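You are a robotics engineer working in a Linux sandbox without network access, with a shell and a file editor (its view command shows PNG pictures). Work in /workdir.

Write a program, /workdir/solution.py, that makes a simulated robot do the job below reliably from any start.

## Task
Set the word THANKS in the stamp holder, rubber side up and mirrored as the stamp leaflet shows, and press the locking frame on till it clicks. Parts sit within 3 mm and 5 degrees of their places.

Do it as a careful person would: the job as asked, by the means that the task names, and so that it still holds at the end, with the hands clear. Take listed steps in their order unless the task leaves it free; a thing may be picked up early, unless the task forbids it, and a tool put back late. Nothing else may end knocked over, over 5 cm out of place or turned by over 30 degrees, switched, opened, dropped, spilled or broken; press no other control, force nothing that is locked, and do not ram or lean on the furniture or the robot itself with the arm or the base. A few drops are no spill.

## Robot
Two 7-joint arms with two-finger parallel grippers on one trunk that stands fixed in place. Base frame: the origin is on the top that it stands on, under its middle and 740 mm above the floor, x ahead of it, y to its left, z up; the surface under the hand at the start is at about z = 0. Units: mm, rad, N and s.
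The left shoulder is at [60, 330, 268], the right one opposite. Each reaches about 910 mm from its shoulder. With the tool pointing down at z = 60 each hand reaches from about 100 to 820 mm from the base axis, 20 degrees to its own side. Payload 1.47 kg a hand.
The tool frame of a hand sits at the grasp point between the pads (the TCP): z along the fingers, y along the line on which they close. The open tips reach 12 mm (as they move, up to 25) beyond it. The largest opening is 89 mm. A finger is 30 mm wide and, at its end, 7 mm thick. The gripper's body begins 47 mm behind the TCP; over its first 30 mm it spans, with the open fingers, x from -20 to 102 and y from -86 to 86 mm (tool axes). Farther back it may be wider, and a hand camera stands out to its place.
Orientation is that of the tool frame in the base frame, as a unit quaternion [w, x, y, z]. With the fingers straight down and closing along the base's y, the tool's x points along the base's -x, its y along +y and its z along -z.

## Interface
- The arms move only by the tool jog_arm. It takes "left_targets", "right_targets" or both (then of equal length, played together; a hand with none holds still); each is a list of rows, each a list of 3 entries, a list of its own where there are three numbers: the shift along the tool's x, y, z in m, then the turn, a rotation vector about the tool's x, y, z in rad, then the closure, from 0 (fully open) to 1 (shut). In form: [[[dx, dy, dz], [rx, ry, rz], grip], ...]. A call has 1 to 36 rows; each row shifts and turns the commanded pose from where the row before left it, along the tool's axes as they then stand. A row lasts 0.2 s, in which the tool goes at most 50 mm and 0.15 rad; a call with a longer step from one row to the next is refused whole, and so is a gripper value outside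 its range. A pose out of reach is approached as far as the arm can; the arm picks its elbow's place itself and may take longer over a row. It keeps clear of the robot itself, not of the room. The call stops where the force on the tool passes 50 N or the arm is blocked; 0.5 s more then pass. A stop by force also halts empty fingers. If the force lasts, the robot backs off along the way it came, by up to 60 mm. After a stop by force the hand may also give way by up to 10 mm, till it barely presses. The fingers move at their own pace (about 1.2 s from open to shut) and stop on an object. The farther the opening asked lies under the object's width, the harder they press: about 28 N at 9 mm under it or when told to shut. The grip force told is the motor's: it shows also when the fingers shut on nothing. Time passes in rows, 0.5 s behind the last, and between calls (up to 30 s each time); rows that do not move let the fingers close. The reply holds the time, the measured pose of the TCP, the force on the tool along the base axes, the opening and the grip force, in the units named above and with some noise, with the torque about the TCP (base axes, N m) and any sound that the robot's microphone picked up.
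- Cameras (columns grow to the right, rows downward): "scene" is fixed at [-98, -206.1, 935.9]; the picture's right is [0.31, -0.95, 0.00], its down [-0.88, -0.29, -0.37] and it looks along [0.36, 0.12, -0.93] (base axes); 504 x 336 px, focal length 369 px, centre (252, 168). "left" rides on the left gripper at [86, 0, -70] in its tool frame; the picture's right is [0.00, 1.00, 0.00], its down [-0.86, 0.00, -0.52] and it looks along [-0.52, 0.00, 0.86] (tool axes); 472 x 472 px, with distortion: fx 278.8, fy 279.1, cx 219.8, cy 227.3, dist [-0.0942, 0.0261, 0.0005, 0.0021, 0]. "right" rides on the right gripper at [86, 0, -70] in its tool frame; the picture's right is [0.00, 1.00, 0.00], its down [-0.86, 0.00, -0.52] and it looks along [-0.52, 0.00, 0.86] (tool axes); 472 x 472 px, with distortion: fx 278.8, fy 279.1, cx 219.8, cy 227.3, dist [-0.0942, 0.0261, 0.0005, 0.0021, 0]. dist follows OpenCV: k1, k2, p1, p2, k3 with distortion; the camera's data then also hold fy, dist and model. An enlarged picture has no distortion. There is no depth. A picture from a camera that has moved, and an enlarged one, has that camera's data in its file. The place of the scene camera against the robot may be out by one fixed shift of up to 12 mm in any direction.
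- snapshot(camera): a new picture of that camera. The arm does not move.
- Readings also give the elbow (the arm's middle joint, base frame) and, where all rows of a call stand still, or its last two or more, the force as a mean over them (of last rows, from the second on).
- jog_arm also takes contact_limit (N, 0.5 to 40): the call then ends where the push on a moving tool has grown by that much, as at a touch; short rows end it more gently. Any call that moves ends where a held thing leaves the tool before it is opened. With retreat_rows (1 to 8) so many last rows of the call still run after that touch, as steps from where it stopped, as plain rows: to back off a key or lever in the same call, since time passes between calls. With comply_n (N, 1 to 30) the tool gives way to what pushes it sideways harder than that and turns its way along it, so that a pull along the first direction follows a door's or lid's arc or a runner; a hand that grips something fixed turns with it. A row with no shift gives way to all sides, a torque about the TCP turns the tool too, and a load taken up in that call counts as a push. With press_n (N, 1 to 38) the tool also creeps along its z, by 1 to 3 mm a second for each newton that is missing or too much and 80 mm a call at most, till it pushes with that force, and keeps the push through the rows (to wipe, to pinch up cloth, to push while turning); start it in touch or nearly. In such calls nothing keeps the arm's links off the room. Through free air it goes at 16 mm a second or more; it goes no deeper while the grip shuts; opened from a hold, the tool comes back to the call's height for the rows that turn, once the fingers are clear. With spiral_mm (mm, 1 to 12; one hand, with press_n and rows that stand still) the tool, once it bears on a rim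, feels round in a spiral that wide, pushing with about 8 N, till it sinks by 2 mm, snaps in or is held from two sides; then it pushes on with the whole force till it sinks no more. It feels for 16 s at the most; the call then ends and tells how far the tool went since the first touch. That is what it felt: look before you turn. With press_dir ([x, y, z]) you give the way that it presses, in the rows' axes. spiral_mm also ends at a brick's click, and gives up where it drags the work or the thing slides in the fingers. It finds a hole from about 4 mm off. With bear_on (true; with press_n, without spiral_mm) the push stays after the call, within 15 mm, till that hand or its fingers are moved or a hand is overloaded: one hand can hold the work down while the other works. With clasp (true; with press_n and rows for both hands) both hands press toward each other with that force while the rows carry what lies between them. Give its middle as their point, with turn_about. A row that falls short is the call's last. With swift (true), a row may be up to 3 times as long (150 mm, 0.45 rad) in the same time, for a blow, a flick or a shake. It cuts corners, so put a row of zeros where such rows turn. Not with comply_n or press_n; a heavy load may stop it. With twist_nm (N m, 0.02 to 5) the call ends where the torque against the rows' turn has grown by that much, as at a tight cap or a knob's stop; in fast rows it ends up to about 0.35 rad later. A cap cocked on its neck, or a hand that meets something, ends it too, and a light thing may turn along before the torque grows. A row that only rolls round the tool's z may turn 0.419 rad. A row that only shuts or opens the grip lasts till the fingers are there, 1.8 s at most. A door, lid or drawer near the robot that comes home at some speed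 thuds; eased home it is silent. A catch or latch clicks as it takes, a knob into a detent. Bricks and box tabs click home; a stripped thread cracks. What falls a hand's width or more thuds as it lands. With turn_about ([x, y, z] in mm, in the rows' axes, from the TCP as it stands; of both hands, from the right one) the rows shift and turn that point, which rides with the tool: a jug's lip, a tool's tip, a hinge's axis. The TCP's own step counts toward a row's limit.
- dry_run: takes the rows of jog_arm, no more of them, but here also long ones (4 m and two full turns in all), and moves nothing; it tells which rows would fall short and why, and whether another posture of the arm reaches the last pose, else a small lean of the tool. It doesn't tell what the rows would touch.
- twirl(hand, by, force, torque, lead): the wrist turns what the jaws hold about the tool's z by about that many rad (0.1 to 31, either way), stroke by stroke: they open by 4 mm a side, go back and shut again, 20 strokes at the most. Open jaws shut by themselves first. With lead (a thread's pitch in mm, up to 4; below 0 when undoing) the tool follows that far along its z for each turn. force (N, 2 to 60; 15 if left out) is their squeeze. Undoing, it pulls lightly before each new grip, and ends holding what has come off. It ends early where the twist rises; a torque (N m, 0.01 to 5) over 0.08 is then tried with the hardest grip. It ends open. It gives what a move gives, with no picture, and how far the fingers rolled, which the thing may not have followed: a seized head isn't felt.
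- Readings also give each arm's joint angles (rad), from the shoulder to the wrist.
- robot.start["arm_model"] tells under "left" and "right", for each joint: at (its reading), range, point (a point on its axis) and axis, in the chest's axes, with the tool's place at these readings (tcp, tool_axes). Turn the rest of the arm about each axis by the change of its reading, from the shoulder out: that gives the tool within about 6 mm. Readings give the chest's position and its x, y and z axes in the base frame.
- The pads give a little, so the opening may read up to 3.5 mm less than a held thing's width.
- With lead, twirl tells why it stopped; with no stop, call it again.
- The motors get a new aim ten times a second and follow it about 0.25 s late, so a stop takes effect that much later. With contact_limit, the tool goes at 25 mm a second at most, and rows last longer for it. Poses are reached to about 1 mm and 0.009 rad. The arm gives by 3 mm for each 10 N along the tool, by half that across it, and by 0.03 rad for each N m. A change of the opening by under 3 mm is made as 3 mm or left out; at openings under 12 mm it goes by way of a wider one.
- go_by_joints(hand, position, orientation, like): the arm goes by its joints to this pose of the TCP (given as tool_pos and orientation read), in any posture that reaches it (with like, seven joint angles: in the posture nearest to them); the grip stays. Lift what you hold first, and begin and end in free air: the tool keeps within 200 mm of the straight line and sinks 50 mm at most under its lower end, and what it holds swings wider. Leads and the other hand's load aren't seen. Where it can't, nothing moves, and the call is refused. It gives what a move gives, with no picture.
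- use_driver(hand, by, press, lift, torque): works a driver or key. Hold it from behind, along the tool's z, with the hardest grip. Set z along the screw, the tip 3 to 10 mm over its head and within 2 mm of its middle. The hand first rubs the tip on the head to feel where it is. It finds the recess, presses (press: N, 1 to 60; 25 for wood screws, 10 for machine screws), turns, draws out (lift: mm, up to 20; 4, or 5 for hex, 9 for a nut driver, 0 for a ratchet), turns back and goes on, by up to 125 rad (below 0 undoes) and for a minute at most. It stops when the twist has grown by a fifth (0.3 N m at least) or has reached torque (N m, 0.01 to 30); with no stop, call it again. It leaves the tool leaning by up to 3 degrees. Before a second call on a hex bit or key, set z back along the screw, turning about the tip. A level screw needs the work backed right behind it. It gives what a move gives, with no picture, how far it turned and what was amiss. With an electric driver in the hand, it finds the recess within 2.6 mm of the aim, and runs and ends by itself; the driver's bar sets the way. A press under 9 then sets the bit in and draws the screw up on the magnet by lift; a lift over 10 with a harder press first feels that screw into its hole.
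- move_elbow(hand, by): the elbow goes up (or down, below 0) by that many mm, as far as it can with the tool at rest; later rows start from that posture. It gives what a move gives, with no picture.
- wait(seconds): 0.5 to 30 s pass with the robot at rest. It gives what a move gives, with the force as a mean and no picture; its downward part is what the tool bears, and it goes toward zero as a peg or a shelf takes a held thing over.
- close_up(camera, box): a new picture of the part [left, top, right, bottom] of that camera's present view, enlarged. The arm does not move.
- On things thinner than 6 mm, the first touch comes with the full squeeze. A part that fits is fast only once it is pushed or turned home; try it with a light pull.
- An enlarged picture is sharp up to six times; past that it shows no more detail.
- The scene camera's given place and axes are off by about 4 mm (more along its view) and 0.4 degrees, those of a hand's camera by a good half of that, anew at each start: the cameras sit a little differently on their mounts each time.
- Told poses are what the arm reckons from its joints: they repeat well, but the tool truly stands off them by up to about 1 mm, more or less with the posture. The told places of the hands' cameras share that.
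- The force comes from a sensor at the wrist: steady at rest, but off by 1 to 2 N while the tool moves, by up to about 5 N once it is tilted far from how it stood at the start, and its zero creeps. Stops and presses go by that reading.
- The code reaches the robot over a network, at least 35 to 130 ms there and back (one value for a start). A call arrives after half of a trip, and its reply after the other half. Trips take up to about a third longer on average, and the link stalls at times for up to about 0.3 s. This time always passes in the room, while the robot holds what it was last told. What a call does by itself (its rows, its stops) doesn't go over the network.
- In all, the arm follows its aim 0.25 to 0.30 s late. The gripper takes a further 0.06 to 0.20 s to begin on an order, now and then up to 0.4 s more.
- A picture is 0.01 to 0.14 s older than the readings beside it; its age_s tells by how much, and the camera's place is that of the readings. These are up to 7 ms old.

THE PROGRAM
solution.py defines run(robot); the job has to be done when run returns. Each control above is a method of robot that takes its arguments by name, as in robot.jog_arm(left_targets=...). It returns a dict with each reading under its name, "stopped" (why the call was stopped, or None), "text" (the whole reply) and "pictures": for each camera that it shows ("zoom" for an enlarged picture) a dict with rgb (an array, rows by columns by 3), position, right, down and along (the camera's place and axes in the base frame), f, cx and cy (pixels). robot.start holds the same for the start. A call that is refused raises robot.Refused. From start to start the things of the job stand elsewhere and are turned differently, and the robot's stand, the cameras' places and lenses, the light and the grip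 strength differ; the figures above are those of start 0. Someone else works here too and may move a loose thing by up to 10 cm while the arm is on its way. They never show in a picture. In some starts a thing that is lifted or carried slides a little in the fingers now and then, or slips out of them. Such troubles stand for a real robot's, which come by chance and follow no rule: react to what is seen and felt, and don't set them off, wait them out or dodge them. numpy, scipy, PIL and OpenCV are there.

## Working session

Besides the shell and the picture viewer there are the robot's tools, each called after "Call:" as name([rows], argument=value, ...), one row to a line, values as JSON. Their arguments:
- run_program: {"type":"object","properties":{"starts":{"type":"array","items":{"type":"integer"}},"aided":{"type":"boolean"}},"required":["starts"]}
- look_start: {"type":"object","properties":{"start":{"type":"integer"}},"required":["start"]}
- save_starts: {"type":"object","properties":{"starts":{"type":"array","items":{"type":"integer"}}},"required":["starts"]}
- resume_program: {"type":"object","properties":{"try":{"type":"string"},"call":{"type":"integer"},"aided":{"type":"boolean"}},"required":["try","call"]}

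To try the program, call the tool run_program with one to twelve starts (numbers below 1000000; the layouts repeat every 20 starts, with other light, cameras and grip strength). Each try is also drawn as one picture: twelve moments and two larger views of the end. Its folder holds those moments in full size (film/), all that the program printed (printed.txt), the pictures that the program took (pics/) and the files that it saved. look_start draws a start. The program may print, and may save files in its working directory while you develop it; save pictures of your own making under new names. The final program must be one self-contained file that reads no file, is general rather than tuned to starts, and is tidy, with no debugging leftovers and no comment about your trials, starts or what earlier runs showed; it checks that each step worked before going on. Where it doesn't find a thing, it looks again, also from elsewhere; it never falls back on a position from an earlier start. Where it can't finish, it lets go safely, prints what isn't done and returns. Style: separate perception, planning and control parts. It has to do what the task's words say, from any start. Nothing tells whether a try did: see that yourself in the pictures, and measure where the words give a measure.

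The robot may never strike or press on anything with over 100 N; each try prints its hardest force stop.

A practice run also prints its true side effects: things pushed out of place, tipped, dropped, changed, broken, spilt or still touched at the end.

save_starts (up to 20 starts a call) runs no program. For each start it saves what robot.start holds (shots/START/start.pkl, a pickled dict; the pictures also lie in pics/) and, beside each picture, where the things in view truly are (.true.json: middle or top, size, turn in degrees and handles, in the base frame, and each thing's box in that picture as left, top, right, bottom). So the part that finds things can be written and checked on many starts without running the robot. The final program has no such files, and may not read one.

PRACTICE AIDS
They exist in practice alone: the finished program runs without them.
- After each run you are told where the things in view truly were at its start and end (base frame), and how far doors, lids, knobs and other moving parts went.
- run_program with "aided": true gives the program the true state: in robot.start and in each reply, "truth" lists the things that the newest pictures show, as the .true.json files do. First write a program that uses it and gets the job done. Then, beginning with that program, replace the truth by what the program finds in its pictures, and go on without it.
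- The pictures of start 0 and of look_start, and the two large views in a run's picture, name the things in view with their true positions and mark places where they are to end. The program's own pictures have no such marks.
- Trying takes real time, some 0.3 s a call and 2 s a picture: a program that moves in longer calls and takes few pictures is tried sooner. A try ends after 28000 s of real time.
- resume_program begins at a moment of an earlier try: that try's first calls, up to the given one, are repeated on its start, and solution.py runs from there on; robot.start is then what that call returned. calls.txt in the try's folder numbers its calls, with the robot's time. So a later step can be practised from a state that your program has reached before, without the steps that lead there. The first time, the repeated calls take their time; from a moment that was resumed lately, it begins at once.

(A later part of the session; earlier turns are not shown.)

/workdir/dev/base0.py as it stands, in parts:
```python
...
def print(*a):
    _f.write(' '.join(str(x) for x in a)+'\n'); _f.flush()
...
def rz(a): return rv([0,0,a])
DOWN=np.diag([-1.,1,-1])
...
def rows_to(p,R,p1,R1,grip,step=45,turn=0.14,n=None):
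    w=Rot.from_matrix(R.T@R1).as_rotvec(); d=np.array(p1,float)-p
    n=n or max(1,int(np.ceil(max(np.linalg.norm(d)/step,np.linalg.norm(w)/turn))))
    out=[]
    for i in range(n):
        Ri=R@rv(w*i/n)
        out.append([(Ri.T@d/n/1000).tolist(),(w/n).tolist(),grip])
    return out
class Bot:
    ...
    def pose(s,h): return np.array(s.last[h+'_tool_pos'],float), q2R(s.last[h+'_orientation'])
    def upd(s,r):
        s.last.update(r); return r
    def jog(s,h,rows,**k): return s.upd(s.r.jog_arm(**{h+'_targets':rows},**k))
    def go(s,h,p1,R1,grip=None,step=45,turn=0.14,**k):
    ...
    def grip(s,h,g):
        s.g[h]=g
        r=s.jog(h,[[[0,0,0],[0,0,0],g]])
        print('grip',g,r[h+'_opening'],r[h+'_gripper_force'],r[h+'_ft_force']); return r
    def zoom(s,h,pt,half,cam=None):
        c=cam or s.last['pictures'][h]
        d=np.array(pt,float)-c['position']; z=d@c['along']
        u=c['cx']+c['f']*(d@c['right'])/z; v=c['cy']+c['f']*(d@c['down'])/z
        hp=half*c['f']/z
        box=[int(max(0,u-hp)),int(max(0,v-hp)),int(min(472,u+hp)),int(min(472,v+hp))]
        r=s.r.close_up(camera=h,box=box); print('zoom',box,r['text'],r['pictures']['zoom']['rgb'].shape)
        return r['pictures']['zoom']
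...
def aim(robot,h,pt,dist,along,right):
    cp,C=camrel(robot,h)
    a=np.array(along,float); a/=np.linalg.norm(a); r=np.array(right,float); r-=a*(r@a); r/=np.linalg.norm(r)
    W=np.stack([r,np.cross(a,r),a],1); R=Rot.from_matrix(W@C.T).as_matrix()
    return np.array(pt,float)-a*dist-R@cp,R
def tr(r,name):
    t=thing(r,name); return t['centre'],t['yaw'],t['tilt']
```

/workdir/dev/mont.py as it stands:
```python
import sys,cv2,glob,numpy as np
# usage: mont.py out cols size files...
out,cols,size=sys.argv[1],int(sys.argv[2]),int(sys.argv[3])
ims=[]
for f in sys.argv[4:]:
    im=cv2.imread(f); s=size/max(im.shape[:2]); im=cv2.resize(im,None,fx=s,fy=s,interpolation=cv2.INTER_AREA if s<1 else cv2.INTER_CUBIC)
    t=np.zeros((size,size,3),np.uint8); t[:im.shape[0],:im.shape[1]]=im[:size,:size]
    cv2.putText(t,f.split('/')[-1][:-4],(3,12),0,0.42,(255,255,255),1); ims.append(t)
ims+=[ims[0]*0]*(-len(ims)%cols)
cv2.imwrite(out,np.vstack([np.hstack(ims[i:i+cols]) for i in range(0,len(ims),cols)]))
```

View /workdir/dev/a.png

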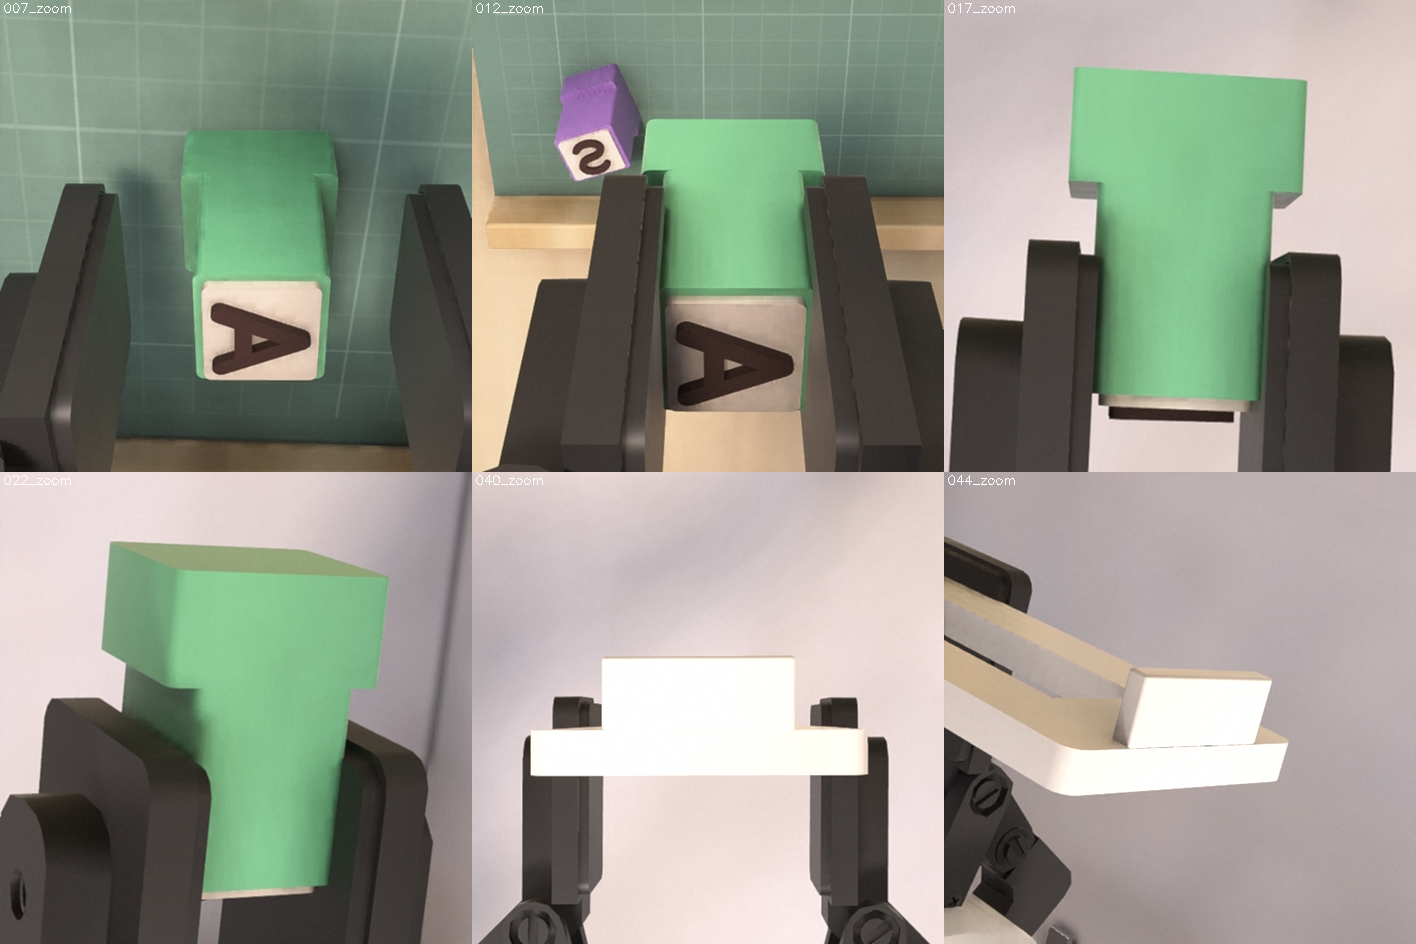

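View /workdir/dev/b.png

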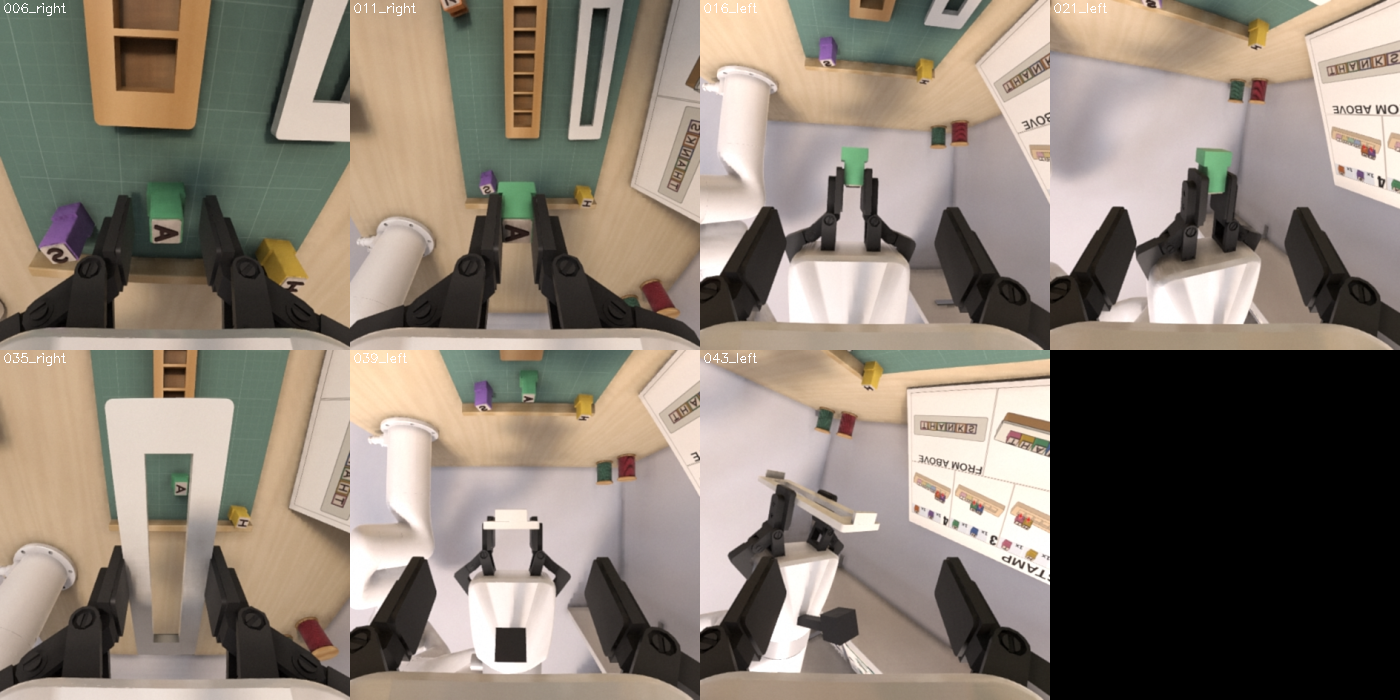

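```bash
cd /workdir; cat >> dev/base0.py <<'E'
def extra(r):
    return [l for l in r['text'].split('\n') if not l.startswith(('left_','right_','chest','clock','right joints','left joints'))]
def st(r,h): return (r['clock'],r[h+'_tool_pos'],r[h+'_orientation'],r[h+'_ft_force'],r[h+'_torque'],r[h+'_opening'],r['stopped'],extra(r))
STILL=lambda g,n=1:[[[0,0,0],[0,0,0],g]]*n
E
cat dev/base0.py > solution.py; cat >> solution.py <<'E'
def run(robot):
    b=Bot(robot)
    T={t['name']:t for t in robot.start['truth']}
    h='right'
    b.go('left',[350,430,330],DOWN)
    Rin=DOWN@rz(np.pi/2)
    b.go(h,[309,-60,120],Rin,0.55)
    for i in range(3): print('wait',st(b.upd(robot.wait(seconds=0.5)),h))
    for i in range(3): print('still',st(b.jog(h,STILL(0.55)),h))
    for d in (0.2,0.2,0.2,0.2,0.2,-0.2,-0.2,-0.2,-0.2,-0.2,0.5,0.5,-0.5,-0.5): print('step',d,st(b.jog(h,[[[d/1000,0,0],[0,0,0],0.55]]),h)[1:3])
    def goyaw(p,az,**k):
        p0,R0=b.pose(h); a0=np.degrees(np.arctan2(R0[1,0],R0[0,0])); a0=(a0+140)%360-140; az=(az+140)%360-140
        if abs(az-a0)>150: b.go(h,(p0+p)/2,rz(np.radians((az+a0)/2-180))@DOWN)
        R=rz(np.radians(az-180))@DOWN
        b.go(h,p,R,**k); return R
    for i,n in enumerate(('pink','yellow','green','blue','orange','purple')):
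        t=T[n+' letter peg']; c=np.array(t['centre']); az=t['yaw']+180
        if n in('yellow','blue','purple'): az=t['yaw']%180
        ex=np.array([np.cos(np.radians(az)),np.sin(np.radians(az)),0]); c=c+4*ex
        R=goyaw(np.array([c[0],c[1],110]),az,grip=0.55)
        b.go(h,[c[0],c[1],51],R)
        b.grip(h,1.0)
        b.go(h,[c[0],c[1],110],R)
        y=(i-2.5)*23.1+4
        goyaw(np.array([309,y,110]),90)
        b.go(h,[309,y,76],Rin)
        cam=robot.snapshot(camera=h)['pictures'][h]; b.zoom(h,[309,y-4,40],35,cam)
        r=b.go(h,[309,y,64],Rin,contact_limit=4,step=2); print(st(r,h),tr(r,n))
        t0=time.time()
        r=b.jog(h,STILL(1.,3),press_n=10,spiral_mm=3); print('spiral',st(r,h),tr(r,n),tr(r,'holder'),time.time()-t0)
        b.zoom(h,[309,y-4,40],35,robot.snapshot(camera=h)['pictures'][h])
        b.grip(h,0.65)
        p,R=b.pose(h); b.go(h,p+[0,0,50],R)
    t=T['locking frame']; c=np.array(t['centre']); R=DOWN@rz(-np.radians(t['yaw']))
    b.go(h,[c[0],c[1],110],R,0.25)
    b.go(h,[c[0],c[1],43.5],R)
    b.grip(h,1.0)
    b.go(h,[c[0],c[1],110],R)
    b.go(h,[309,0,110],Rin)
    b.go(h,[309,0,84],Rin)
    cam=robot.snapshot(camera=h)['pictures'][h]
    r=b.go(h,[309,0,58],Rin,contact_limit=4,step=2); print(st(r,h),tr(r,'frame'))
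    r=b.jog(h,STILL(1.,3),press_n=25,spiral_mm=3); print('spiral',st(r,h),tr(r,'frame'),tr(r,'holder'))
    cam=robot.snapshot(camera=h)['pictures'][h]
    b.grip(h,0.3)
    p,R=b.pose(h); b.go(h,p+[0,0,80],R)
    b.zoom(h,[309,0,40],95,robot.snapshot(camera=h)['pictures'][h])
    robot.close_up(camera='scene',box=[240,210,360,290])
E
```

```text
(no output)
```

Call:
run_program(starts=[19], aided=true)

```text
start 19: the program ran to its end; ended at 210 s after 123 calls; force stops 0; side effects: none; picture: runs/006_start19/film.png
truly, at the start (base frame, mm): pink letter peg middle [262.0, 147.0, 28.0], turned 83.0 degrees; yellow letter peg middle [416.0, -192.0, 28.0], turned -97.0 degrees; green letter peg middle [322.0, -139.0, 28.0], turned -87.0 degrees; blue letter peg middle [299.0, 131.0, 28.0], turned -3.0 degrees; orange letter peg middle [232.0, 75.0, 28.0], turned -164.0 degrees; purple letter peg middle [256.0, -164.0, 28.0], turned -161.0 degrees; locking frame middle [395.0, 0.0, 18.0], turned -88.0 degrees; stamp holder middle [309.0, 0.0, 21.0], turned -90.0 degrees; stamp project board middle [327.0, 0.0, 14.0], turned -90.0 degrees; stamp leaflet middle [584.0, 31.0, 133.0], turned -85.0 degrees
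truly, at the end (base frame, mm): pink letter peg middle [303.0, -84.0, 42.0], turned -90.0 degrees; yellow letter peg middle [304.0, -52.0, 38.0], turned -90.0 degrees; green letter peg middle [303.0, -29.0, 38.0], turned -90.0 degrees; blue letter peg middle [299.0, -6.0, 38.0], turned -90.0 degrees; orange letter peg middle [301.0, 40.0, 38.0], turned 89.0 degrees; purple letter peg middle [317.0, 63.0, 50.0], turned -91.0 degrees; locking frame middle [312.0, 3.0, 63.0], turned -90.0 degrees; stamp holder middle [303.0, -18.0, 21.0], turned -90.0 degrees; stamp project board middle [327.0, 0.0, 14.0], turned -90.0 degrees; stamp leaflet middle [584.0, 31.0, 133.0], turned -85.0 degrees; purple scrapbook album middle [617.0, 575.0, 48.0], turned -95.0 degrees; grey scrapbook album middle [617.0, 575.0, 16.0], turned -87.0 degrees
```

```bash
cd /workdir; R=runs/006_start19; grep -v '^go\|^zoom\|^grip' $R/log.txt | cut -c1-480; python3 dev/mont.py dev/a.png 5 300 $R/pics/*zoom.png
```

```text
wait (6.8, [308.8, -60.5, 120.2], [-0.001, 0.707, 0.707, -0.001], [0.4, 0.0, -0.1], [-0.01, 0.06, 0.0], 40.3, None, [])
wait (7.8, [308.8, -60.5, 120.2], [-0.001, 0.707, 0.707, -0.001], [0.5, -0.2, 0.0], [0.01, 0.09, 0.0], 40.3, None, [])
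wait (8.9, [308.8, -60.5, 120.2], [-0.001, 0.707, 0.707, -0.001], [0.3, 0.1, -0.1], [-0.02, 0.05, 0.0], 40.3, None, [])
still (9.7, [308.8, -60.5, 120.2], [-0.001, 0.707, 0.707, -0.001], [0.6, 0.0, -0.1], [0.0, 0.09, 0.0], 40.3, None, [])
still (10.5, [308.8, -60.5, 120.2], [-0.001, 0.707, 0.707, -0.001], [0.4, 0.0, 0.0], [-0.01, 0.06, 0.0], 40.3, None, [])
still (11.3, [308.8, -60.5, 120.2], [-0.001, 0.707, 0.707, -0.001], [0.4, -0.1, -0.4], [0.01, 0.06, 0.0], 40.3, None, [])
step 0.2 ([308.8, -60.5, 120.2], [-0.001, 0.707, 0.707, -0.001])
step 0.2 ([308.8, -60.5, 120.2], [-0.001, 0.707, 0.707, -0.001])
step 0.2 ([308.8, -60.5, 120.2], [-0.001, 0.707, 0.707, -0.001])
step 0.2 ([308.4, -59.4, 120.2], [-0.001, 0.707, 0.707, -0.001])
step 0.2 ([308.4, -59.5, 120.2], [-0.001, 0.707, 0.707, -0.001])
step -0.2 ([308.5, -59.5, 120.2], [-0.001, 0.707, 0.707, -0.001])
step -0.2 ([308.5, -59.5, 120.2], [-0.001, 0.707, 0.707, -0.001])
step -0.2 ([308.5, -59.5, 120.2], [-0.001, 0.707, 0.707, -0.001])
step -0.2 ([308.9, -60.4, 120.2], [-0.001, 0.707, 0.707, -0.001])
step -0.2 ([308.8, -60.3, 120.2], [-0.001, 0.707, 0.707, -0.001])
step 0.5 ([308.8, -60.3, 120.2], [-0.001, 0.707, 0.707, -0.001])
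step 0.5 ([308.5, -59.3, 120.1], [-0.001, 0.707, 0.707, -0.001])
step -0.5 ([308.6, -59.4, 120.1], [-0.001, 0.707, 0.707, -0.001])
step -0.5 ([309.0, -60.4, 120.0], [-0.001, 0.707, 0.707, -0.001])
(40.1, [309.6, -53.0, 82.2], [-0.001, 0.707, 0.707, 0.002], [0.0, -0.6, 1.5], [-0.01, 0.04, -0.01], 17.9, "stopped in row 2 (right hand): the force on the tool changed by as much as was asked; the commanded pose now lies on the row's line, as far along as the tool got", ["stopped in row 2 (right hand): the force on the tool changed by as much as was asked; the commanded pose now lies on the row's line, as far along as the tool got"]) ([310.0, -49.0, 50.0], -90.0, 2)
spiral (57.3, [310.6, -56.0, 81.9], [0.001, 0.714, 0.7, 0.008], [2.2, -0.8, 7.0], [0.08, 0.05, -0.01], 17.9, None, ['the right tool went since the first touch: [0.4, -3.5, -0.1]']) ([311.0, -52.0, 50.0], -91.0, 2) ([311.0, -1.0, 21.0], -89.0, 0) 17.19620633125305
(70.5, [309.1, -31.2, 72.6], [0.0, 0.707, 0.707, 0.001], [0.4, -0.3, 0.2], [0.0, 0.07, -0.01], 17.9, "stopped in row 3 (right hand): the force on the tool changed by as much as was asked; the commanded pose now lies on the row's line, as far along as the tool got", ["stopped in row 3 (right hand): the force on the tool changed by as much as was asked; the commanded pose now lies on the row's line, as far along as the tool got"]) ([309.0, -34.0, 50.0], -90.0, 0)
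spiral (74.6, [307.9, -32.4, 60.6], [-0.002, 0.708, 0.706, -0.001], [0.2, -0.2, 0.6], [0.02, 0.08, -0.01], 17.9, 'stopped in row 3 (right hand): it sank and bears again, or is held from two sides; the commanded pose is now the measured one', ['the right tool went since the first touch: [-2.2, -2.5, -11.9]', 'stopped in row 3 (right hand): it sank and bears again, or is held from two sides; the commanded pose is now the measured one']) ([308.0, -35.0, 38.0], -90.0, 0) ([308.0,
(85.2, [309.2, -7.4, 75.9], [-0.001, 0.707, 0.707, 0.004], [0.1, -0.3, 0.3], [0.03, 0.01, 0.0], 17.9, "stopped in row 2 (right hand): the force on the tool changed by as much as was asked; the commanded pose now lies on the row's line, as far along as the tool got", ["stopped in row 2 (right hand): the force on the tool changed by as much as was asked; the commanded pose now lies on the row's line, as far along as the tool got"]) ([309.0, -10.0, 50.0], -90.0, 1)
spiral (90.0, [304.9, -8.4, 63.9], [0.003, 0.708, 0.707, -0.003], [0.5, -0.3, 1.6], [-0.01, 0.12, -0.01], 17.9, 'stopped in row 3 (right hand): it sank and bears again, or is held from two sides; the commanded pose is now the measured one', ['the right tool went since the first touch: [-4.3, -1.6, -12.0]', 'stopped in row 3 (right hand): it sank and bears again, or is held from two sides; the commanded pose is now the measured one']) ([305.0, -12.0, 38.0], -90.0, 0) ([305.0, 
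(103.7, [309.6, 15.2, 73.5], [0.0, 0.707, 0.708, -0.003], [0.1, -0.3, 0.1], [0.02, 0.04, 0.0], 17.9, "stopped in row 4 (right hand): the force on the tool changed by as much as was asked; the commanded pose now lies on the row's line, as far along as the tool got", ["stopped in row 4 (right hand): the force on the tool changed by as much as was asked; the commanded pose now lies on the row's line, as far along as the tool got"]) ([309.0, 8.0, 50.0], -89.0, 0)
spiral (120.9, [313.1, 14.9, 73.1], [-0.001, 0.716, 0.698, 0.003], [1.2, 0.7, 6.7], [-0.08, -0.01, 0.01], 17.9, None, ['the right tool went since the first touch: [3.3, -0.8, 0.0]']) ([313.0, 8.0, 50.0], -91.0, 1) ([304.0, -3.0, 21.0], -90.0, 0) 17.831111431121826
(134.9, [309.2, 38.6, 72.7], [-0.002, 0.706, 0.708, -0.002], [0.6, -0.2, 0.6], [-0.02, 0.09, 0.0], 17.9, "stopped in row 4 (right hand): the force on the tool changed by as much as was asked; the commanded pose now lies on the row's line, as far along as the tool got", ["stopped in row 4 (right hand): the force on the tool changed by as much as was asked; the commanded pose now lies on the row's line, as far along as the tool got"]) ([309.0, 35.0, 50.0], -90.0, 0)
spiral (152.1, [309.1, 36.2, 72.5], [-0.002, 0.713, 0.701, 0.006], [2.4, 1.4, 7.9], [-0.03, 0.06, 0.01], 17.9, None, ['the right tool went since the first touch: [0.1, -2.9, 0.1]']) ([309.0, 32.0, 50.0], -91.0, 1) ([303.0, 1.0, 21.0], -90.0, 0) 18.60418176651001
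(165.4, [312.0, 66.8, 91.9], [0.002, 0.705, 0.709, 0.005], [0.0, 0.2, 2.9], [-0.01, 0.13, 0.0], 17.9, "stopped in row 3 (right hand): the force on the tool changed by as much as was asked; the commanded pose now lies on the row's line, as far along as the tool got", ["stopped in row 3 (right hand): the force on the tool changed by as much as was asked; the commanded pose now lies on the row's line, as far along as the tool got"]) ([312.0, 63.0, 70.0], -90.0, 1)
spiral (178.9, [313.7, 65.2, 71.7], [0.004, 0.714, 0.7, 0.002], [0.4, -0.6, 1.7], [0.03, 0.08, -0.01], 17.9, 'stopped in row 3 (right hand): it sank and bears again, or is held from two sides; the commanded pose is now the measured one', ['the right tool went since the first touch: [1.5, -1.1, -19.8]', 'stopped in row 3 (right hand): it sank and bears again, or is held from two sides; the commanded pose is now the measured one']) ([313.0, 61.0, 50.0], -91.0, 1) ([303.0, -18.0
(189.8, [310.3, 1.8, 89.2], [0.0, 0.707, 0.708, 0.004], [0.2, 0.2, 2.3], [-0.05, 0.11, -0.01], 46.1, "stopped in row 3 (right hand): the force on the tool changed by as much as was asked; the commanded pose now lies on the row's line, as far along as the tool got", ["stopped in row 3 (right hand): the force on the tool changed by as much as was asked; the commanded pose now lies on the row's line, as far along as the tool got"]) ([310.0, 2.0, 63.0], -90.0, 2)
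spiral (206.8, [312.5, 1.5, 88.8], [0.0, 0.705, 0.709, 0.004], [-0.1, 0.7, 6.4], [0.1, 0.04, 0.04], 46.1, None, ['the right tool went since the first touch: [2.5, -0.3, -0.2]']) ([313.0, 2.0, 63.0], -90.0, 2) ([303.0, -18.0, 21.0], -90.0, 0)
```

View /workdir/dev/a.png

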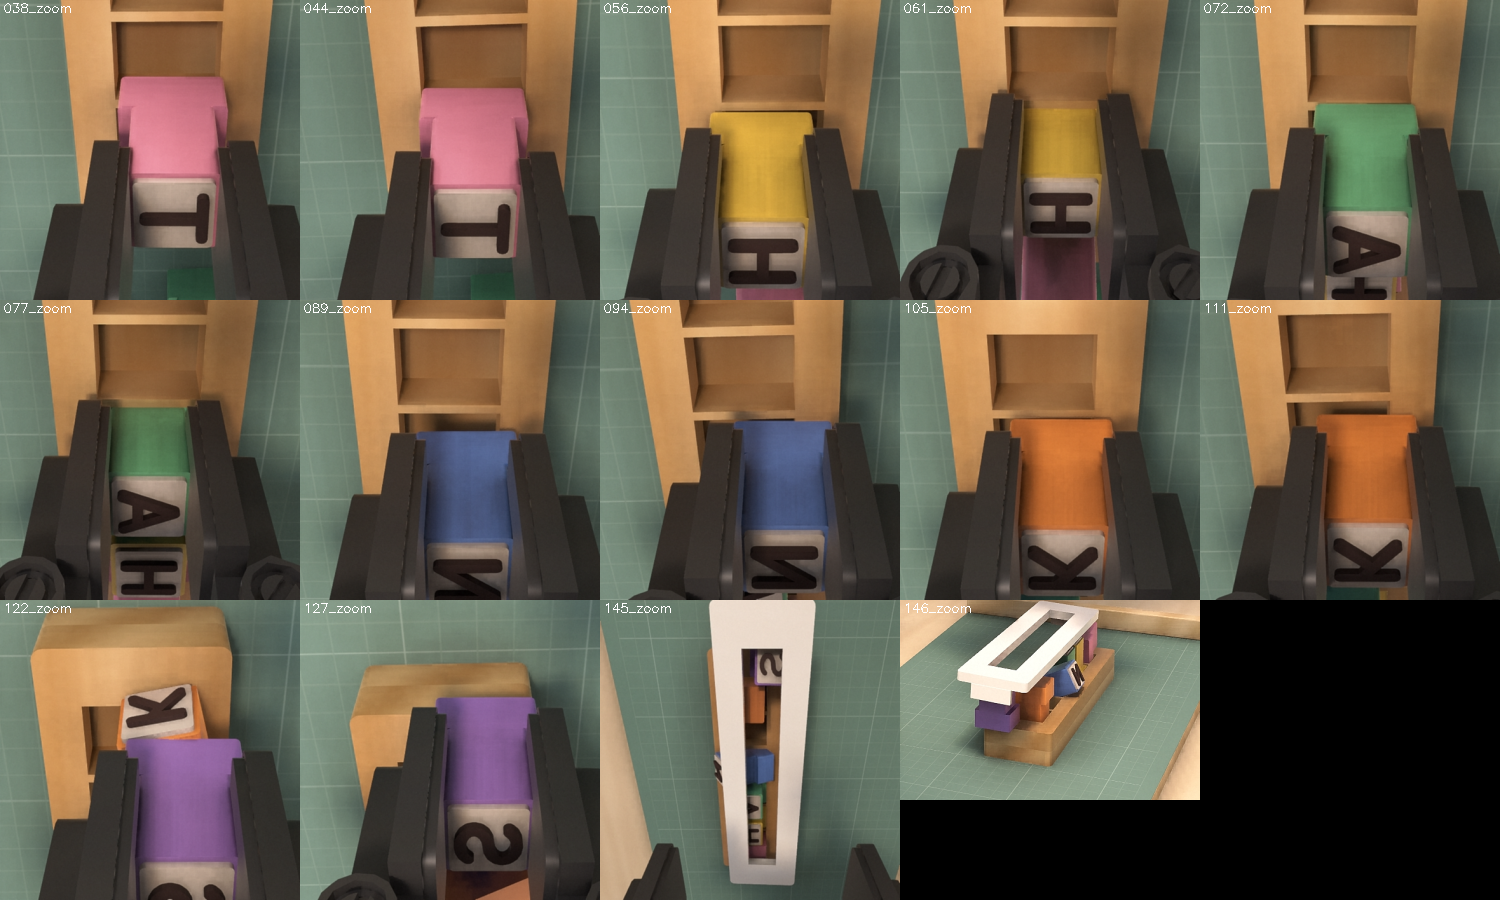

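```bash
cd /workdir; grep '^go\|^grip' runs/006_start19/log.txt | sed -n 3,9p | cut -c1-200; cat dev/base0.py > solution.py; cat >> solution.py <<'E'
def run(robot):
    b=Bot(robot)
    h='right'
    b.go('left',[350,430,330],DOWN)
    Rin=DOWN@rz(np.pi/2)
    b.go(h,[309,-60,120],Rin,0.55)
    L=[]; c=np.zeros(3)
    def step(d,n=1,tag='',**k):
        nonlocal c
        d=np.array(d,float); c=c+d
        r=b.jog(h,[[(Rin.T@d/1000/n).tolist(),[0,0,0],0.55]]*n,**k)
        L.append((tag,c.copy(),r[h+'_tool_pos'],r[h+'_orientation'],r[h+'_joint angles'],r[h+'_elbow'],r[h+'_ft_force'],r['clock']))
    t0=time.time()
    for ax in range(3):
        for s in [0.25]*20+[-0.25]*12: step(np.eye(3)[ax]*s,tag='ax%d'%ax)
    print(time.time()-t0)
    for i in range(12): step([0,0,-0.5],tag='cl',contact_limit=3)
    for i in range(12): step([0,0.3,0],tag='comply',comply_n=3)
    rng=np.random.default_rng(0)
    for i in range(20):
        step([0,0,8],tag='up'); step([*rng.normal(0,0.5,2),-8],n=6,tag='dn')
    pickle.dump(L,open('L.pkl','wb'))
    t0=time.time()
    for i in range(5): r=robot.dry_run(right_targets=rows_to(*b.pose(h),[200,100,40],DOWN,0.,n=10))
    print('dry',time.time()-t0)
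    t0=time.time()
    for i in range(3): r=robot.snapshot(camera=h)
    print('snap',time.time()-t0)
    t0=time.time()
    for i in range(3): r=robot.close_up(camera=h,box=[100,100,200,200])
    print('zoom',time.time()-t0)
E
```

```text
go right [285.3  41.3 115. ] err [-0.76 -0.61  0.  ] [-0.0061 -0.0018  0.0011] stop None F [-0.1, -0.2, -0.3] op 40.3 q [0.737, 0.052, 0.293, 2.335, -0.028, 0.761, 1.11] []
go right [261.5 143.  110. ] err [ 0.79 -0.03  0.8 ] [ 0.0013 -0.0015 -0.0038] stop None F [0.3, -0.2, 0.1] op 40.3 q [0.979, 0.297, 0.197, 2.026, -0.079, 0.824, 2.918] []
go right [261.5 143.   51. ] err [ 1.09  6.37 10.4 ] [ 0.0131 -0.0178  0.0018] stop None F [-1.3, -0.3, 16.8] op 40.6 q [1.004, 0.396, 0.176, 2.051, -0.124, 0.684, 2.953] []
grip 1.0 17.9 27.4 [-1.7, 1.6, 16.3]
go right [261.5 143.  110. ] err [  0.19  -5.73 -11.6 ] [-0.0148  0.0137 -0.001 ] stop None F [0.5, 0.1, 0.2] op 17.9 q [0.977, 0.312, 0.194, 2.039, -0.073, 0.813, 2.908] []
go right [285.4  41.8 104.2] err [-0.05  0.22  0.4 ] [-0.0021 -0.0019 -0.0045] stop None F [0.2, -0.3, -0.2] op 17.9 q [0.702, 0.079, 0.326, 2.342, -0.042, 0.728, 1.124] []
go right [309.  -53.8 110. ] err [-0.2  -0.35 -0.7 ] [ 0.0014  0.0071 -0.    ] stop None F [0.4, 0.0, -0.4] op 17.9 q [0.628, -0.133, 0.209, 2.56, 0.051, 0.714, -0.775] []
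```

Call:
run_program(starts=[19], aided=true)

```text
start 19: the program ran to its end; ended at 154 s after 173 calls; force stops 0; side effects: none; picture: runs/007_start19/film.png
truly, at the start (base frame, mm): pink letter peg middle [262.0, 147.0, 28.0], turned 83.0 degrees; yellow letter peg middle [416.0, -192.0, 28.0], turned -97.0 degrees; green letter peg middle [322.0, -139.0, 28.0], turned -87.0 degrees; blue letter peg middle [299.0, 131.0, 28.0], turned -3.0 degrees; orange letter peg middle [232.0, 75.0, 28.0], turned -164.0 degrees; purple letter peg middle [256.0, -164.0, 28.0], turned -161.0 degrees; locking frame middle [395.0, 0.0, 18.0], turned -88.0 degrees; stamp holder middle [309.0, 0.0, 21.0], turned -90.0 degrees; stamp project board middle [327.0, 0.0, 14.0], turned -90.0 degrees; stamp leaflet middle [584.0, 31.0, 133.0], turned -85.0 degrees
truly, at the end (base frame, mm): pink letter peg middle [262.0, 147.0, 28.0], turned 83.0 degrees; yellow letter peg middle [416.0, -192.0, 28.0], turned -97.0 degrees; green letter peg middle [322.0, -139.0, 28.0], turned -87.0 degrees; blue letter peg middle [299.0, 131.0, 28.0], turned -3.0 degrees; orange letter peg middle [232.0, 75.0, 28.0], turned -164.0 degrees; purple letter peg middle [256.0, -164.0, 28.0], turned -161.0 degrees; locking frame middle [395.0, 0.0, 18.0], turned -88.0 degrees; stamp holder middle [309.0, 0.0, 21.0], turned -90.0 degrees; stamp project board middle [327.0, 0.0, 14.0], turned -90.0 degrees; stamp leaflet middle [584.0, 31.0, 133.0], turned -85.0 degrees; purple scrapbook album middle [617.0, 575.0, 48.0], turned -95.0 degrees; grey scrapbook album middle [617.0, 575.0, 16.0], turned -87.0 degrees
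```

```bash
cd /workdir; R=runs/007_start19; tail -4 $R/log.txt; python3 - <<'E'
import pickle,numpy as np
from scipy.spatial.transform import Rotation as Rot
L=pickle.load(open('/workdir/runs/007_start19/L.pkl','rb'))
try:
    import matplotlib; matplotlib.use('Agg'); import matplotlib.pyplot as plt
except Exception as e: print(e); plt=None
c=np.array([l[1] for l in L])+[309,-60,120]; p=np.array([l[2] for l in L]); q=np.array([l[4] for l in L]); o=np.array([l[3] for l in L])
if plt:
    fig,ax=plt.subplots(4,1,figsize=(15,11))
    for k in range(3):
        ax[0].plot((p-c)[:,k],'.-',label='xyz'[k]); ax[1].plot(p[:120,k]-p[0,k],'.-'); ax[1].plot(c[:120,k]-p[0,k],'k:',lw=.5)
    for k in range(7): ax[2].plot(q[:120,k]-q[0,k],'.-',label=str(k+1))
    for k in range(4): ax[3].plot(o[:,k]-o[0,k],'.-')
    ax[0].legend(); ax[2].legend()
    for a in ax: a.grid()
    plt.tight_layout(); plt.savefig('/workdir/dev/a.png',dpi=90)
else:
    for l,cc in zip(L[:64],c): print(l[0],np.round(cc,2),l[2],l[3],l[4])
E
```

```text
37.56760096549988
dry 0.5523300170898438
snap 1.8389840126037598
zoom 1.280921220779419
No module named 'matplotlib'
ax0 [309.25 -60.   120.  ] [308.7, -60.7, 120.1] [0.002, 0.708, 0.707, 0.0] [0.723, -0.175, 0.105, 2.569, 0.019, 0.747, -0.756]
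ax0 [309.5 -60.  120. ] [309.7, -60.1, 120.0] [0.002, 0.708, 0.707, 0.0] [0.723, -0.171, 0.105, 2.566, 0.019, 0.747, -0.757]
ax0 [309.75 -60.   120.  ] [309.6, -60.1, 120.0] [0.002, 0.708, 0.707, 0.0] [0.723, -0.171, 0.105, 2.566, 0.019, 0.747, -0.757]
ax0 [310. -60. 120.] [309.6, -60.1, 120.0] [0.002, 0.708, 0.707, 0.0] [0.723, -0.171, 0.105, 2.566, 0.019, 0.747, -0.757]
ax0 [310.25 -60.   120.  ] [309.6, -60.1, 120.0] [0.002, 0.708, 0.707, 0.0] [0.723, -0.171, 0.105, 2.566, 0.019, 0.747, -0.757]
ax0 [310.5 -60.  120. ] [309.6, -60.1, 120.0] [0.002, 0.708, 0.707, 0.0] [0.723, -0.171, 0.105, 2.566, 0.019, 0.747, -0.757]
ax0 [310.75 -60.   120.  ] [309.6, -60.1, 120.0] [0.002, 0.708, 0.707, 0.0] [0.723, -0.171, 0.105, 2.566, 0.019, 0.747, -0.757]
ax0 [311. -60. 120.] [310.8, -59.9, 120.0] [0.002, 0.708, 0.707, 0.0] [0.723, -0.168, 0.105, 2.562, 0.019, 0.747, -0.757]
ax0 [311.25 -60.   120.  ] [310.7, -59.9, 120.1] [0.002, 0.708, 0.707, 0.0] [0.723, -0.168, 0.105, 2.562, 0.019, 0.747, -0.757]
ax0 [311.5 -60.  120. ] [310.7, -59.9, 120.0] [0.002, 0.708, 0.707, 0.0] [0.723, -0.168, 0.105, 2.562, 0.019, 0.747, -0.757]
ax0 [311.75 -60.   120.  ] [311.1, -60.9, 120.0] [0.002, 0.708, 0.707, 0.0] [0.721, -0.169, 0.103, 2.564, 0.019, 0.747, -0.761]
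ax0 [312. -60. 120.] [311.0, -60.8, 120.0] [0.002, 0.708, 0.707, 0.0] [0.721, -0.169, 0.103, 2.564, 0.019, 0.747, -0.759]
ax0 [312.25 -60.   120.  ] [311.8, -60.3, 120.0] [0.002, 0.708, 0.707, 0.0] [0.721, -0.166, 0.103, 2.56, 0.017, 0.747, -0.761]
ax0 [312.5 -60.  120. ] [311.7, -60.3, 120.1] [0.002, 0.708, 0.707, 0.0] [0.721, -0.166, 0.103, 2.56, 0.017, 0.747, -0.761]
ax0 [312.75 -60.   120.  ] [311.7, -60.3, 120.1] [0.002, 0.708, 0.707, 0.0] [0.721, -0.166, 0.103, 2.56, 0.017, 0.747, -0.761]
ax0 [313. -60. 120.] [311.7, -60.3, 120.1] [0.002, 0.708, 0.707, 0.0] [0.721, -0.166, 0.103, 2.56, 0.017, 0.747, -0.761]
ax0 [313.25 -60.   120.  ] [311.7, -60.3, 120.1] [0.002, 0.708, 0.707, 0.0] [0.721, -0.166, 0.103, 2.56, 0.017, 0.747, -0.761]
ax0 [313.5 -60.  120. ] [312.6, -59.9, 119.9] [0.002, 0.708, 0.707, 0.0] [0.719, -0.162, 0.101, 2.557, 0.017, 0.747, -0.761]
ax0 [313.75 -60.   120.  ] [312.5, -59.9, 119.9] [0.002, 0.708, 0.707, 0.0] [0.719, -0.162, 0.101, 2.557, 0.017, 0.747, -0.761]
ax0 [314. -60. 120.] [312.5, -59.9, 119.9] [0.002, 0.708, 0.707, 0.0] [0.719, -0.162, 0.101, 2.557, 0.017, 0.747, -0.761]
ax0 [313.75 -60.   120.  ] [312.5, -59.9, 119.9] [0.002, 0.708, 0.707, 0.0] [0.719, -0.162, 0.101, 2.557, 0.017, 0.747, -0.761]
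ax0 [313.5 -60.  120. ] [312.5, -59.9, 119.9] [0.002, 0.708, 0.707, 0.0] [0.719, -0.162, 0.101, 2.557, 0.017, 0.747, -0.761]
ax0 [313.25 -60.   120.  ] [312.5, -59.9, 119.9] [0.002, 0.708, 0.707, 0.0] [0.719, -0.162, 0.101, 2.557, 0.017, 0.747, -0.761]
ax0 [313. -60. 120.] [311.6, -60.4, 119.9] [0.002, 0.708, 0.707, 0.0] [0.721, -0.166, 0.103, 2.56, 0.017, 0.745, -0.761]
ax0 [312.75 -60.   120.  ] [311.7, -60.4, 119.9] [0.002, 0.708, 0.707, 0.0] [0.721, -0.166, 0.103, 2.56, 0.017, 0.745, -0.761]
ax0 [312.5 -60.  120. ] [311.7, -60.4, 119.9] [0.002, 0.708, 0.707, 0.0] [0.721, -0.166, 0.103, 2.56, 0.017, 0.745, -0.761]
ax0 [312.25 -60.   120.  ] [311.7, -60.4, 119.9] [0.002, 0.708, 0.707, 0.0] [0.721, -0.166, 0.103, 2.56, 0.017, 0.745, -0.761]
ax0 [312. -60. 120.] [311.7, -60.4, 119.9] [0.002, 0.708, 0.707, 0.0] [0.721, -0.166, 0.103, 2.56, 0.017, 0.745, -0.761]
ax0 [311.75 -60.   120.  ] [311.7, -60.4, 119.9] [0.002, 0.708, 0.707, 0.0] [0.721, -0.166, 0.103, 2.56, 0.017, 0.745, -0.761]
ax0 [311.5 -60.  120. ] [310.7, -60.7, 119.7] [0.002, 0.708, 0.707, 0.0] [0.721, -0.169, 0.103, 2.564, 0.019, 0.745, -0.759]
ax0 [311.25 -60.   120.  ] [310.8, -60.7, 119.7] [0.002, 0.708, 0.707, 0.0] [0.721, -0.169, 0.103, 2.564, 0.019, 0.745, -0.759]
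ax0 [311. -60. 120.] [310.8, -60.7, 119.7] [0.002, 0.708, 0.707, 0.0] [0.721, -0.169, 0.103, 2.564, 0.019, 0.745, -0.761]
ax1 [311.   -59.75 120.  ] [310.3, -59.7, 119.8] [0.002, 0.708, 0.707, 0.0] [0.721, -0.168, 0.105, 2.562, 0.019, 0.745, -0.757]
ax1 [311.  -59.5 120. ] [310.4, -59.8, 119.8] [0.002, 0.708, 0.707, 0.0] [0.721, -0.168, 0.105, 2.562, 0.019, 0.745, -0.757]
ax1 [311.   -59.25 120.  ] [310.4, -59.8, 119.8] [0.002, 0.708, 0.707, 0.0] [0.721, -0.168, 0.105, 2.562, 0.019, 0.745, -0.757]
ax1 [311. -59. 120.] [310.4, -59.8, 119.8] [0.002, 0.708, 0.707, 0.0] [0.721, -0.168, 0.105, 2.562, 0.019, 0.745, -0.757]
ax1 [311.   -58.75 120.  ] [310.4, -59.8, 119.8] [0.002, 0.708, 0.707, 0.0] [0.721, -0.168, 0.105, 2.562, 0.019, 0.745, -0.757]
ax1 [311.  -58.5 120. ] [310.0, -58.9, 119.6] [0.002, 0.708, 0.707, 0.0] [0.723, -0.166, 0.106, 2.56, 0.019, 0.745, -0.756]
ax1 [311.   -58.25 120.  ] [310.1, -59.0, 119.6] [0.002, 0.708, 0.707, 0.0] [0.723, -0.166, 0.106, 2.56, 0.019, 0.745, -0.756]
ax1 [311. -58. 120.] [310.1, -59.0, 119.6] [0.002, 0.708, 0.707, 0.0] [0.723, -0.166, 0.106, 2.56, 0.019, 0.745, -0.756]
ax1 [311.   -57.75 120.  ] [310.1, -59.0, 119.6] [0.002, 0.708, 0.707, 0.0] [0.723, -0.166, 0.106, 2.56, 0.019, 0.745, -0.756]
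ax1 [311.  -57.5 120. ] [310.1, -59.0, 119.6] [0.002, 0.708, 0.707, 0.0] [0.723, -0.166, 0.106, 2.56, 0.019, 0.745, -0.756]
ax1 [311.   -57.25 120.  ] [310.5, -57.3, 119.7] [0.002, 0.708, 0.707, 0.0] [0.723, -0.161, 0.106, 2.557, 0.017, 0.745, -0.754]
ax1 [311. -57. 120.] [310.5, -57.5, 119.7] [0.002, 0.708, 0.707, 0.0] [0.723, -0.162, 0.106, 2.557, 0.017, 0.745, -0.754]
ax1 [311.   -56.75 120.  ] [310.5, -57.5, 119.7] [0.002, 0.708, 0.707, 0.0] [0.723, -0.162, 0.106, 2.557, 0.017, 0.745, -0.754]
ax1 [311.  -56.5 120. ] [310.5, -57.5, 119.7] [0.002, 0.708, 0.707, 0.0] [0.723, -0.162, 0.106, 2.557, 0.017, 0.745, -0.754]
ax1 [311.   -56.25 120.  ] [310.5, -57.5, 119.7] [0.002, 0.708, 0.707, 0.0] [0.723, -0.162, 0.106, 2.557, 0.017, 0.745, -0.754]
ax1 [311. -56. 120.] [310.5, -57.5, 119.7] [0.002, 0.708, 0.707, 0.0] [0.723, -0.162, 0.106, 2.557, 0.017, 0.745, -0.754]
ax1 [311.   -55.75 120.  ] [310.2, -56.4, 119.8] [0.002, 0.708, 0.707, 0.0] [0.724, -0.161, 0.108, 2.555, 0.019, 0.745, -0.75]
ax1 [311.  -55.5 120. ] [310.2, -56.5, 119.8] [0.002, 0.708, 0.707, 0.0] [0.724, -0.161, 0.108, 2.555, 0.019, 0.745, -0.75]
ax1 [311.   -55.25 120.  ] [310.2, -56.5, 119.8] [0.002, 0.708, 0.707, 0.0] [0.724, -0.161, 0.108, 2.555, 0.019, 0.745, -0.75]
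ax1 [311. -55. 120.] [310.2, -56.5, 119.8] [0.002, 0.708, 0.707, 0.0] [0.724, -0.161, 0.108, 2.555, 0.019, 0.745, -0.75]
ax1 [311.   -55.25 120.  ] [310.2, -56.5, 119.8] [0.002, 0.708, 0.707, 0.0] [0.724, -0.161, 0.108, 2.555, 0.019, 0.745, -0.75]
ax1 [311.  -55.5 120. ] [310.2, -56.5, 119.8] [0.002, 0.708, 0.707, 0.0] [0.724, -0.161, 0.108, 2.555, 0.019, 0.745, -0.75]
ax1 [311.   -55.75 120.  ] [310.2, -56.5, 119.8] [0.002, 0.708, 0.707, 0.0] [0.724, -0.161, 0.108, 2.555, 0.019, 0.745, -0.75]
ax1 [311. -56. 120.] [310.2, -56.5, 119.8] [0.002, 0.708, 0.707, 0.0] [0.724, -0.161, 0.108, 2.555, 0.019, 0.745, -0.75]
ax1 [311.   -56.25 120.  ] [310.7, -57.7, 119.6] [0.002, 0.708, 0.707, 0.0] [0.723, -0.161, 0.106, 2.557, 0.017, 0.745, -0.754]
ax1 [311.  -56.5 120. ] [310.7, -57.7, 119.6] [0.002, 0.708, 0.707, 0.0] [0.723, -0.161, 0.106, 2.557, 0.017, 0.745, -0.754]
ax1 [311.   -56.75 120.  ] [310.7, -57.7, 119.6] [0.002, 0.708, 0.707, 0.0] [0.723, -0.161, 0.106, 2.557, 0.017, 0.745, -0.754]
ax1 [311. -57. 120.] [310.7, -57.7, 119.6] [0.002, 0.708, 0.707, 0.0] [0.723, -0.161, 0.106, 2.557, 0.017, 0.745, -0.754]
ax1 [311.   -57.25 120.  ] [310.7, -57.7, 119.6] [0.002, 0.708, 0.707, 0.0] [0.723, -0.161, 0.106, 2.557, 0.017, 0.745, -0.754]
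ax1 [311.  -57.5 120. ] [310.7, -57.7, 119.6] [0.002, 0.708, 0.707, 0.0] [0.723, -0.161, 0.106, 2.557, 0.017, 0.745, -0.754]
ax1 [311.   -57.75 120.  ] [310.7, -58.8, 120.0] [0.002, 0.708, 0.706, 0.0] [0.721, -0.166, 0.106, 2.559, 0.019, 0.747, -0.756]
ax1 [311. -58. 120.] [310.2, -58.7, 119.8] [0.003, 0.708, 0.707, 0.0] [0.723, -0.166, 0.106, 2.56, 0.019, 0.745, -0.756]
```

```bash
cd /workdir; python3 - <<'E'
import pickle,numpy as np
L=pickle.load(open('/workdir/runs/007_start19/L.pkl','rb'))
c=np.array([l[1] for l in L])+[309,-60,120]; p=np.array([l[2] for l in L]); tag=np.array([l[0] for l in L]); t=np.array([l[-1] for l in L])
e=p-c
for tg in ('ax2','cl','comply','up','dn'):
    m=tag==tg
    print(tg,'mean',e[m].mean(0).round(2),'sd',e[m].std(0).round(2),'dt',np.diff(t)[m[1:]].mean().round(2))
    if tg!='up': print('  ',' '.join('%.1f,%.1f,%.1f'%tuple(x) for x in (e[m] if tg=='dn' else p[m]-p[m][0])))
E
```

```text
ax2 mean [-0.77 -0.67 -0.51] sd [0.15 0.09 0.46] dt 0.8
   0.0,0.0,0.0 0.2,0.0,1.3 0.1,0.0,1.2 0.1,0.0,1.2 0.1,0.0,1.2 0.1,0.0,1.2 0.2,0.1,2.4 0.1,0.1,2.2 0.1,0.1,2.3 0.1,0.1,2.3 0.1,0.1,2.3 0.1,-0.1,3.2 0.1,-0.1,3.1 0.1,-0.1,3.1 0.1,-0.1,3.1 0.1,0.0,3.9 0.1,0.0,3.8 0.1,0.0,3.8 0.1,0.0,3.8 0.1,0.0,3.8 0.1,0.0,3.8 0.1,0.0,3.8 0.1,0.0,3.8 0.1,0.0,3.8 0.1,0.0,3.8 -0.3,0.2,2.8 -0.3,0.2,2.9 -0.3,0.2,2.9 -0.3,0.2,2.9 -0.3,0.2,2.9 0.0,-0.1,1.8 0.0,-0.1,2.0
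cl mean [-0.84 -0.75 -0.37] sd [0.1  0.06 0.39] dt 0.79
   0.0,0.0,0.0 -0.2,0.0,-1.4 -0.1,0.0,-1.2 -0.1,0.1,-2.5 0.0,0.2,-2.3 0.0,0.0,-3.2 0.0,0.1,-3.0 -0.2,0.1,-4.0 -0.1,0.1,-3.9 0.1,0.0,-5.4 0.1,0.0,-5.3 0.0,0.0,-6.4
comply mean [-0.52 -0.85 -0.63] sd [0.34 0.35 0.12] dt 0.79
   0.0,0.0,0.0 0.0,0.0,0.0 0.6,1.6,0.3 0.6,1.5,0.2 0.6,1.5,0.2 0.6,1.5,0.2 0.1,2.4,0.0 0.1,2.2,0.0 0.1,2.2,0.0 -0.1,3.1,0.0 -0.2,3.2,-0.1 0.9,3.6,0.0
up mean [-0.72 -0.93  1.7 ] sd [0.36 0.4  1.27] dt 0.81
dn mean [-0.69 -0.89  1.69] sd [0.33 0.43 1.11] dt 1.8
   -0.9,-0.4,-0.1 -0.5,-0.5,0.0 0.1,-0.2,0.2 -0.3,-0.3,0.5 -0.8,-0.5,0.9 -1.1,-0.7,0.7 -0.5,-1.2,1.2 -0.8,-0.7,1.4 -0.4,-0.4,1.2 -0.5,-0.6,1.5 -0.4,-0.7,2.0 -1.0,-1.2,1.8 -0.7,-0.8,1.8 -0.8,-1.2,2.3 -0.7,-1.3,2.5 -0.6,-1.4,3.1 -1.0,-1.2,2.9 -0.5,-1.3,2.9 -1.4,-1.6,3.6 -1.0,-1.6,3.4
```

```bash
cd /workdir; cat dev/base0.py > solution.py; cat >> solution.py <<'E'
def run(robot):
    b=Bot(robot)
    h='right'
    b.go('right',[300,-120,200],DOWN,0.66)
    P=np.array([300,-120,250.])
    p1,R1=aim(robot,'left',P,330,[0,-1,-0.0],[1,0,0])
    b.go('left',[300,250,330],DOWN)
    b.go('left',p1,R1)
    idx=[]
    for az in (0,90):
        b.go('right',[300,-120,200],DOWN@rz(np.radians(az)),0.66)
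        r=robot.close_up(camera='left',box=[110,60,330,280]); idx.append((b.pose('right'),r['pictures']['zoom']))
    r=robot.close_up(camera='left',box=[170,220,270,320]); idx.append((b.pose('right'),r['pictures']['zoom']))
    b.go('right',[300,-120,150],DOWN@rz(np.radians(0)),0.66)
    r=robot.close_up(camera='left',box=[70,0,370,300]); idx.append((b.pose('right'),r['pictures']['zoom']))
    b.go('right',[300,-120,260],DOWN@rz(np.radians(90)),0.66)
    r=robot.close_up(camera='left',box=[170,160,270,260]); idx.append((b.pose('right'),r['pictures']['zoom']))
    b.go('right',[300,-120,260],DOWN@rz(np.radians(0)),0.66)
    r=robot.close_up(camera='left',box=[170,160,270,260]); idx.append((b.pose('right'),r['pictures']['zoom']))
    for box in ([0,0,472,472],[0,0,100,100],[372,0,472,100],[0,100,200,200],[200,200,210,210]):
        z=robot.close_up(camera='left',box=box)['pictures']['zoom']; print(box,z['f'],z['cx'],z['cy'],z['rgb'].shape,list(z))
    pickle.dump(idx,open('idx.pkl','wb'))
E
```

```text
(no output)
```

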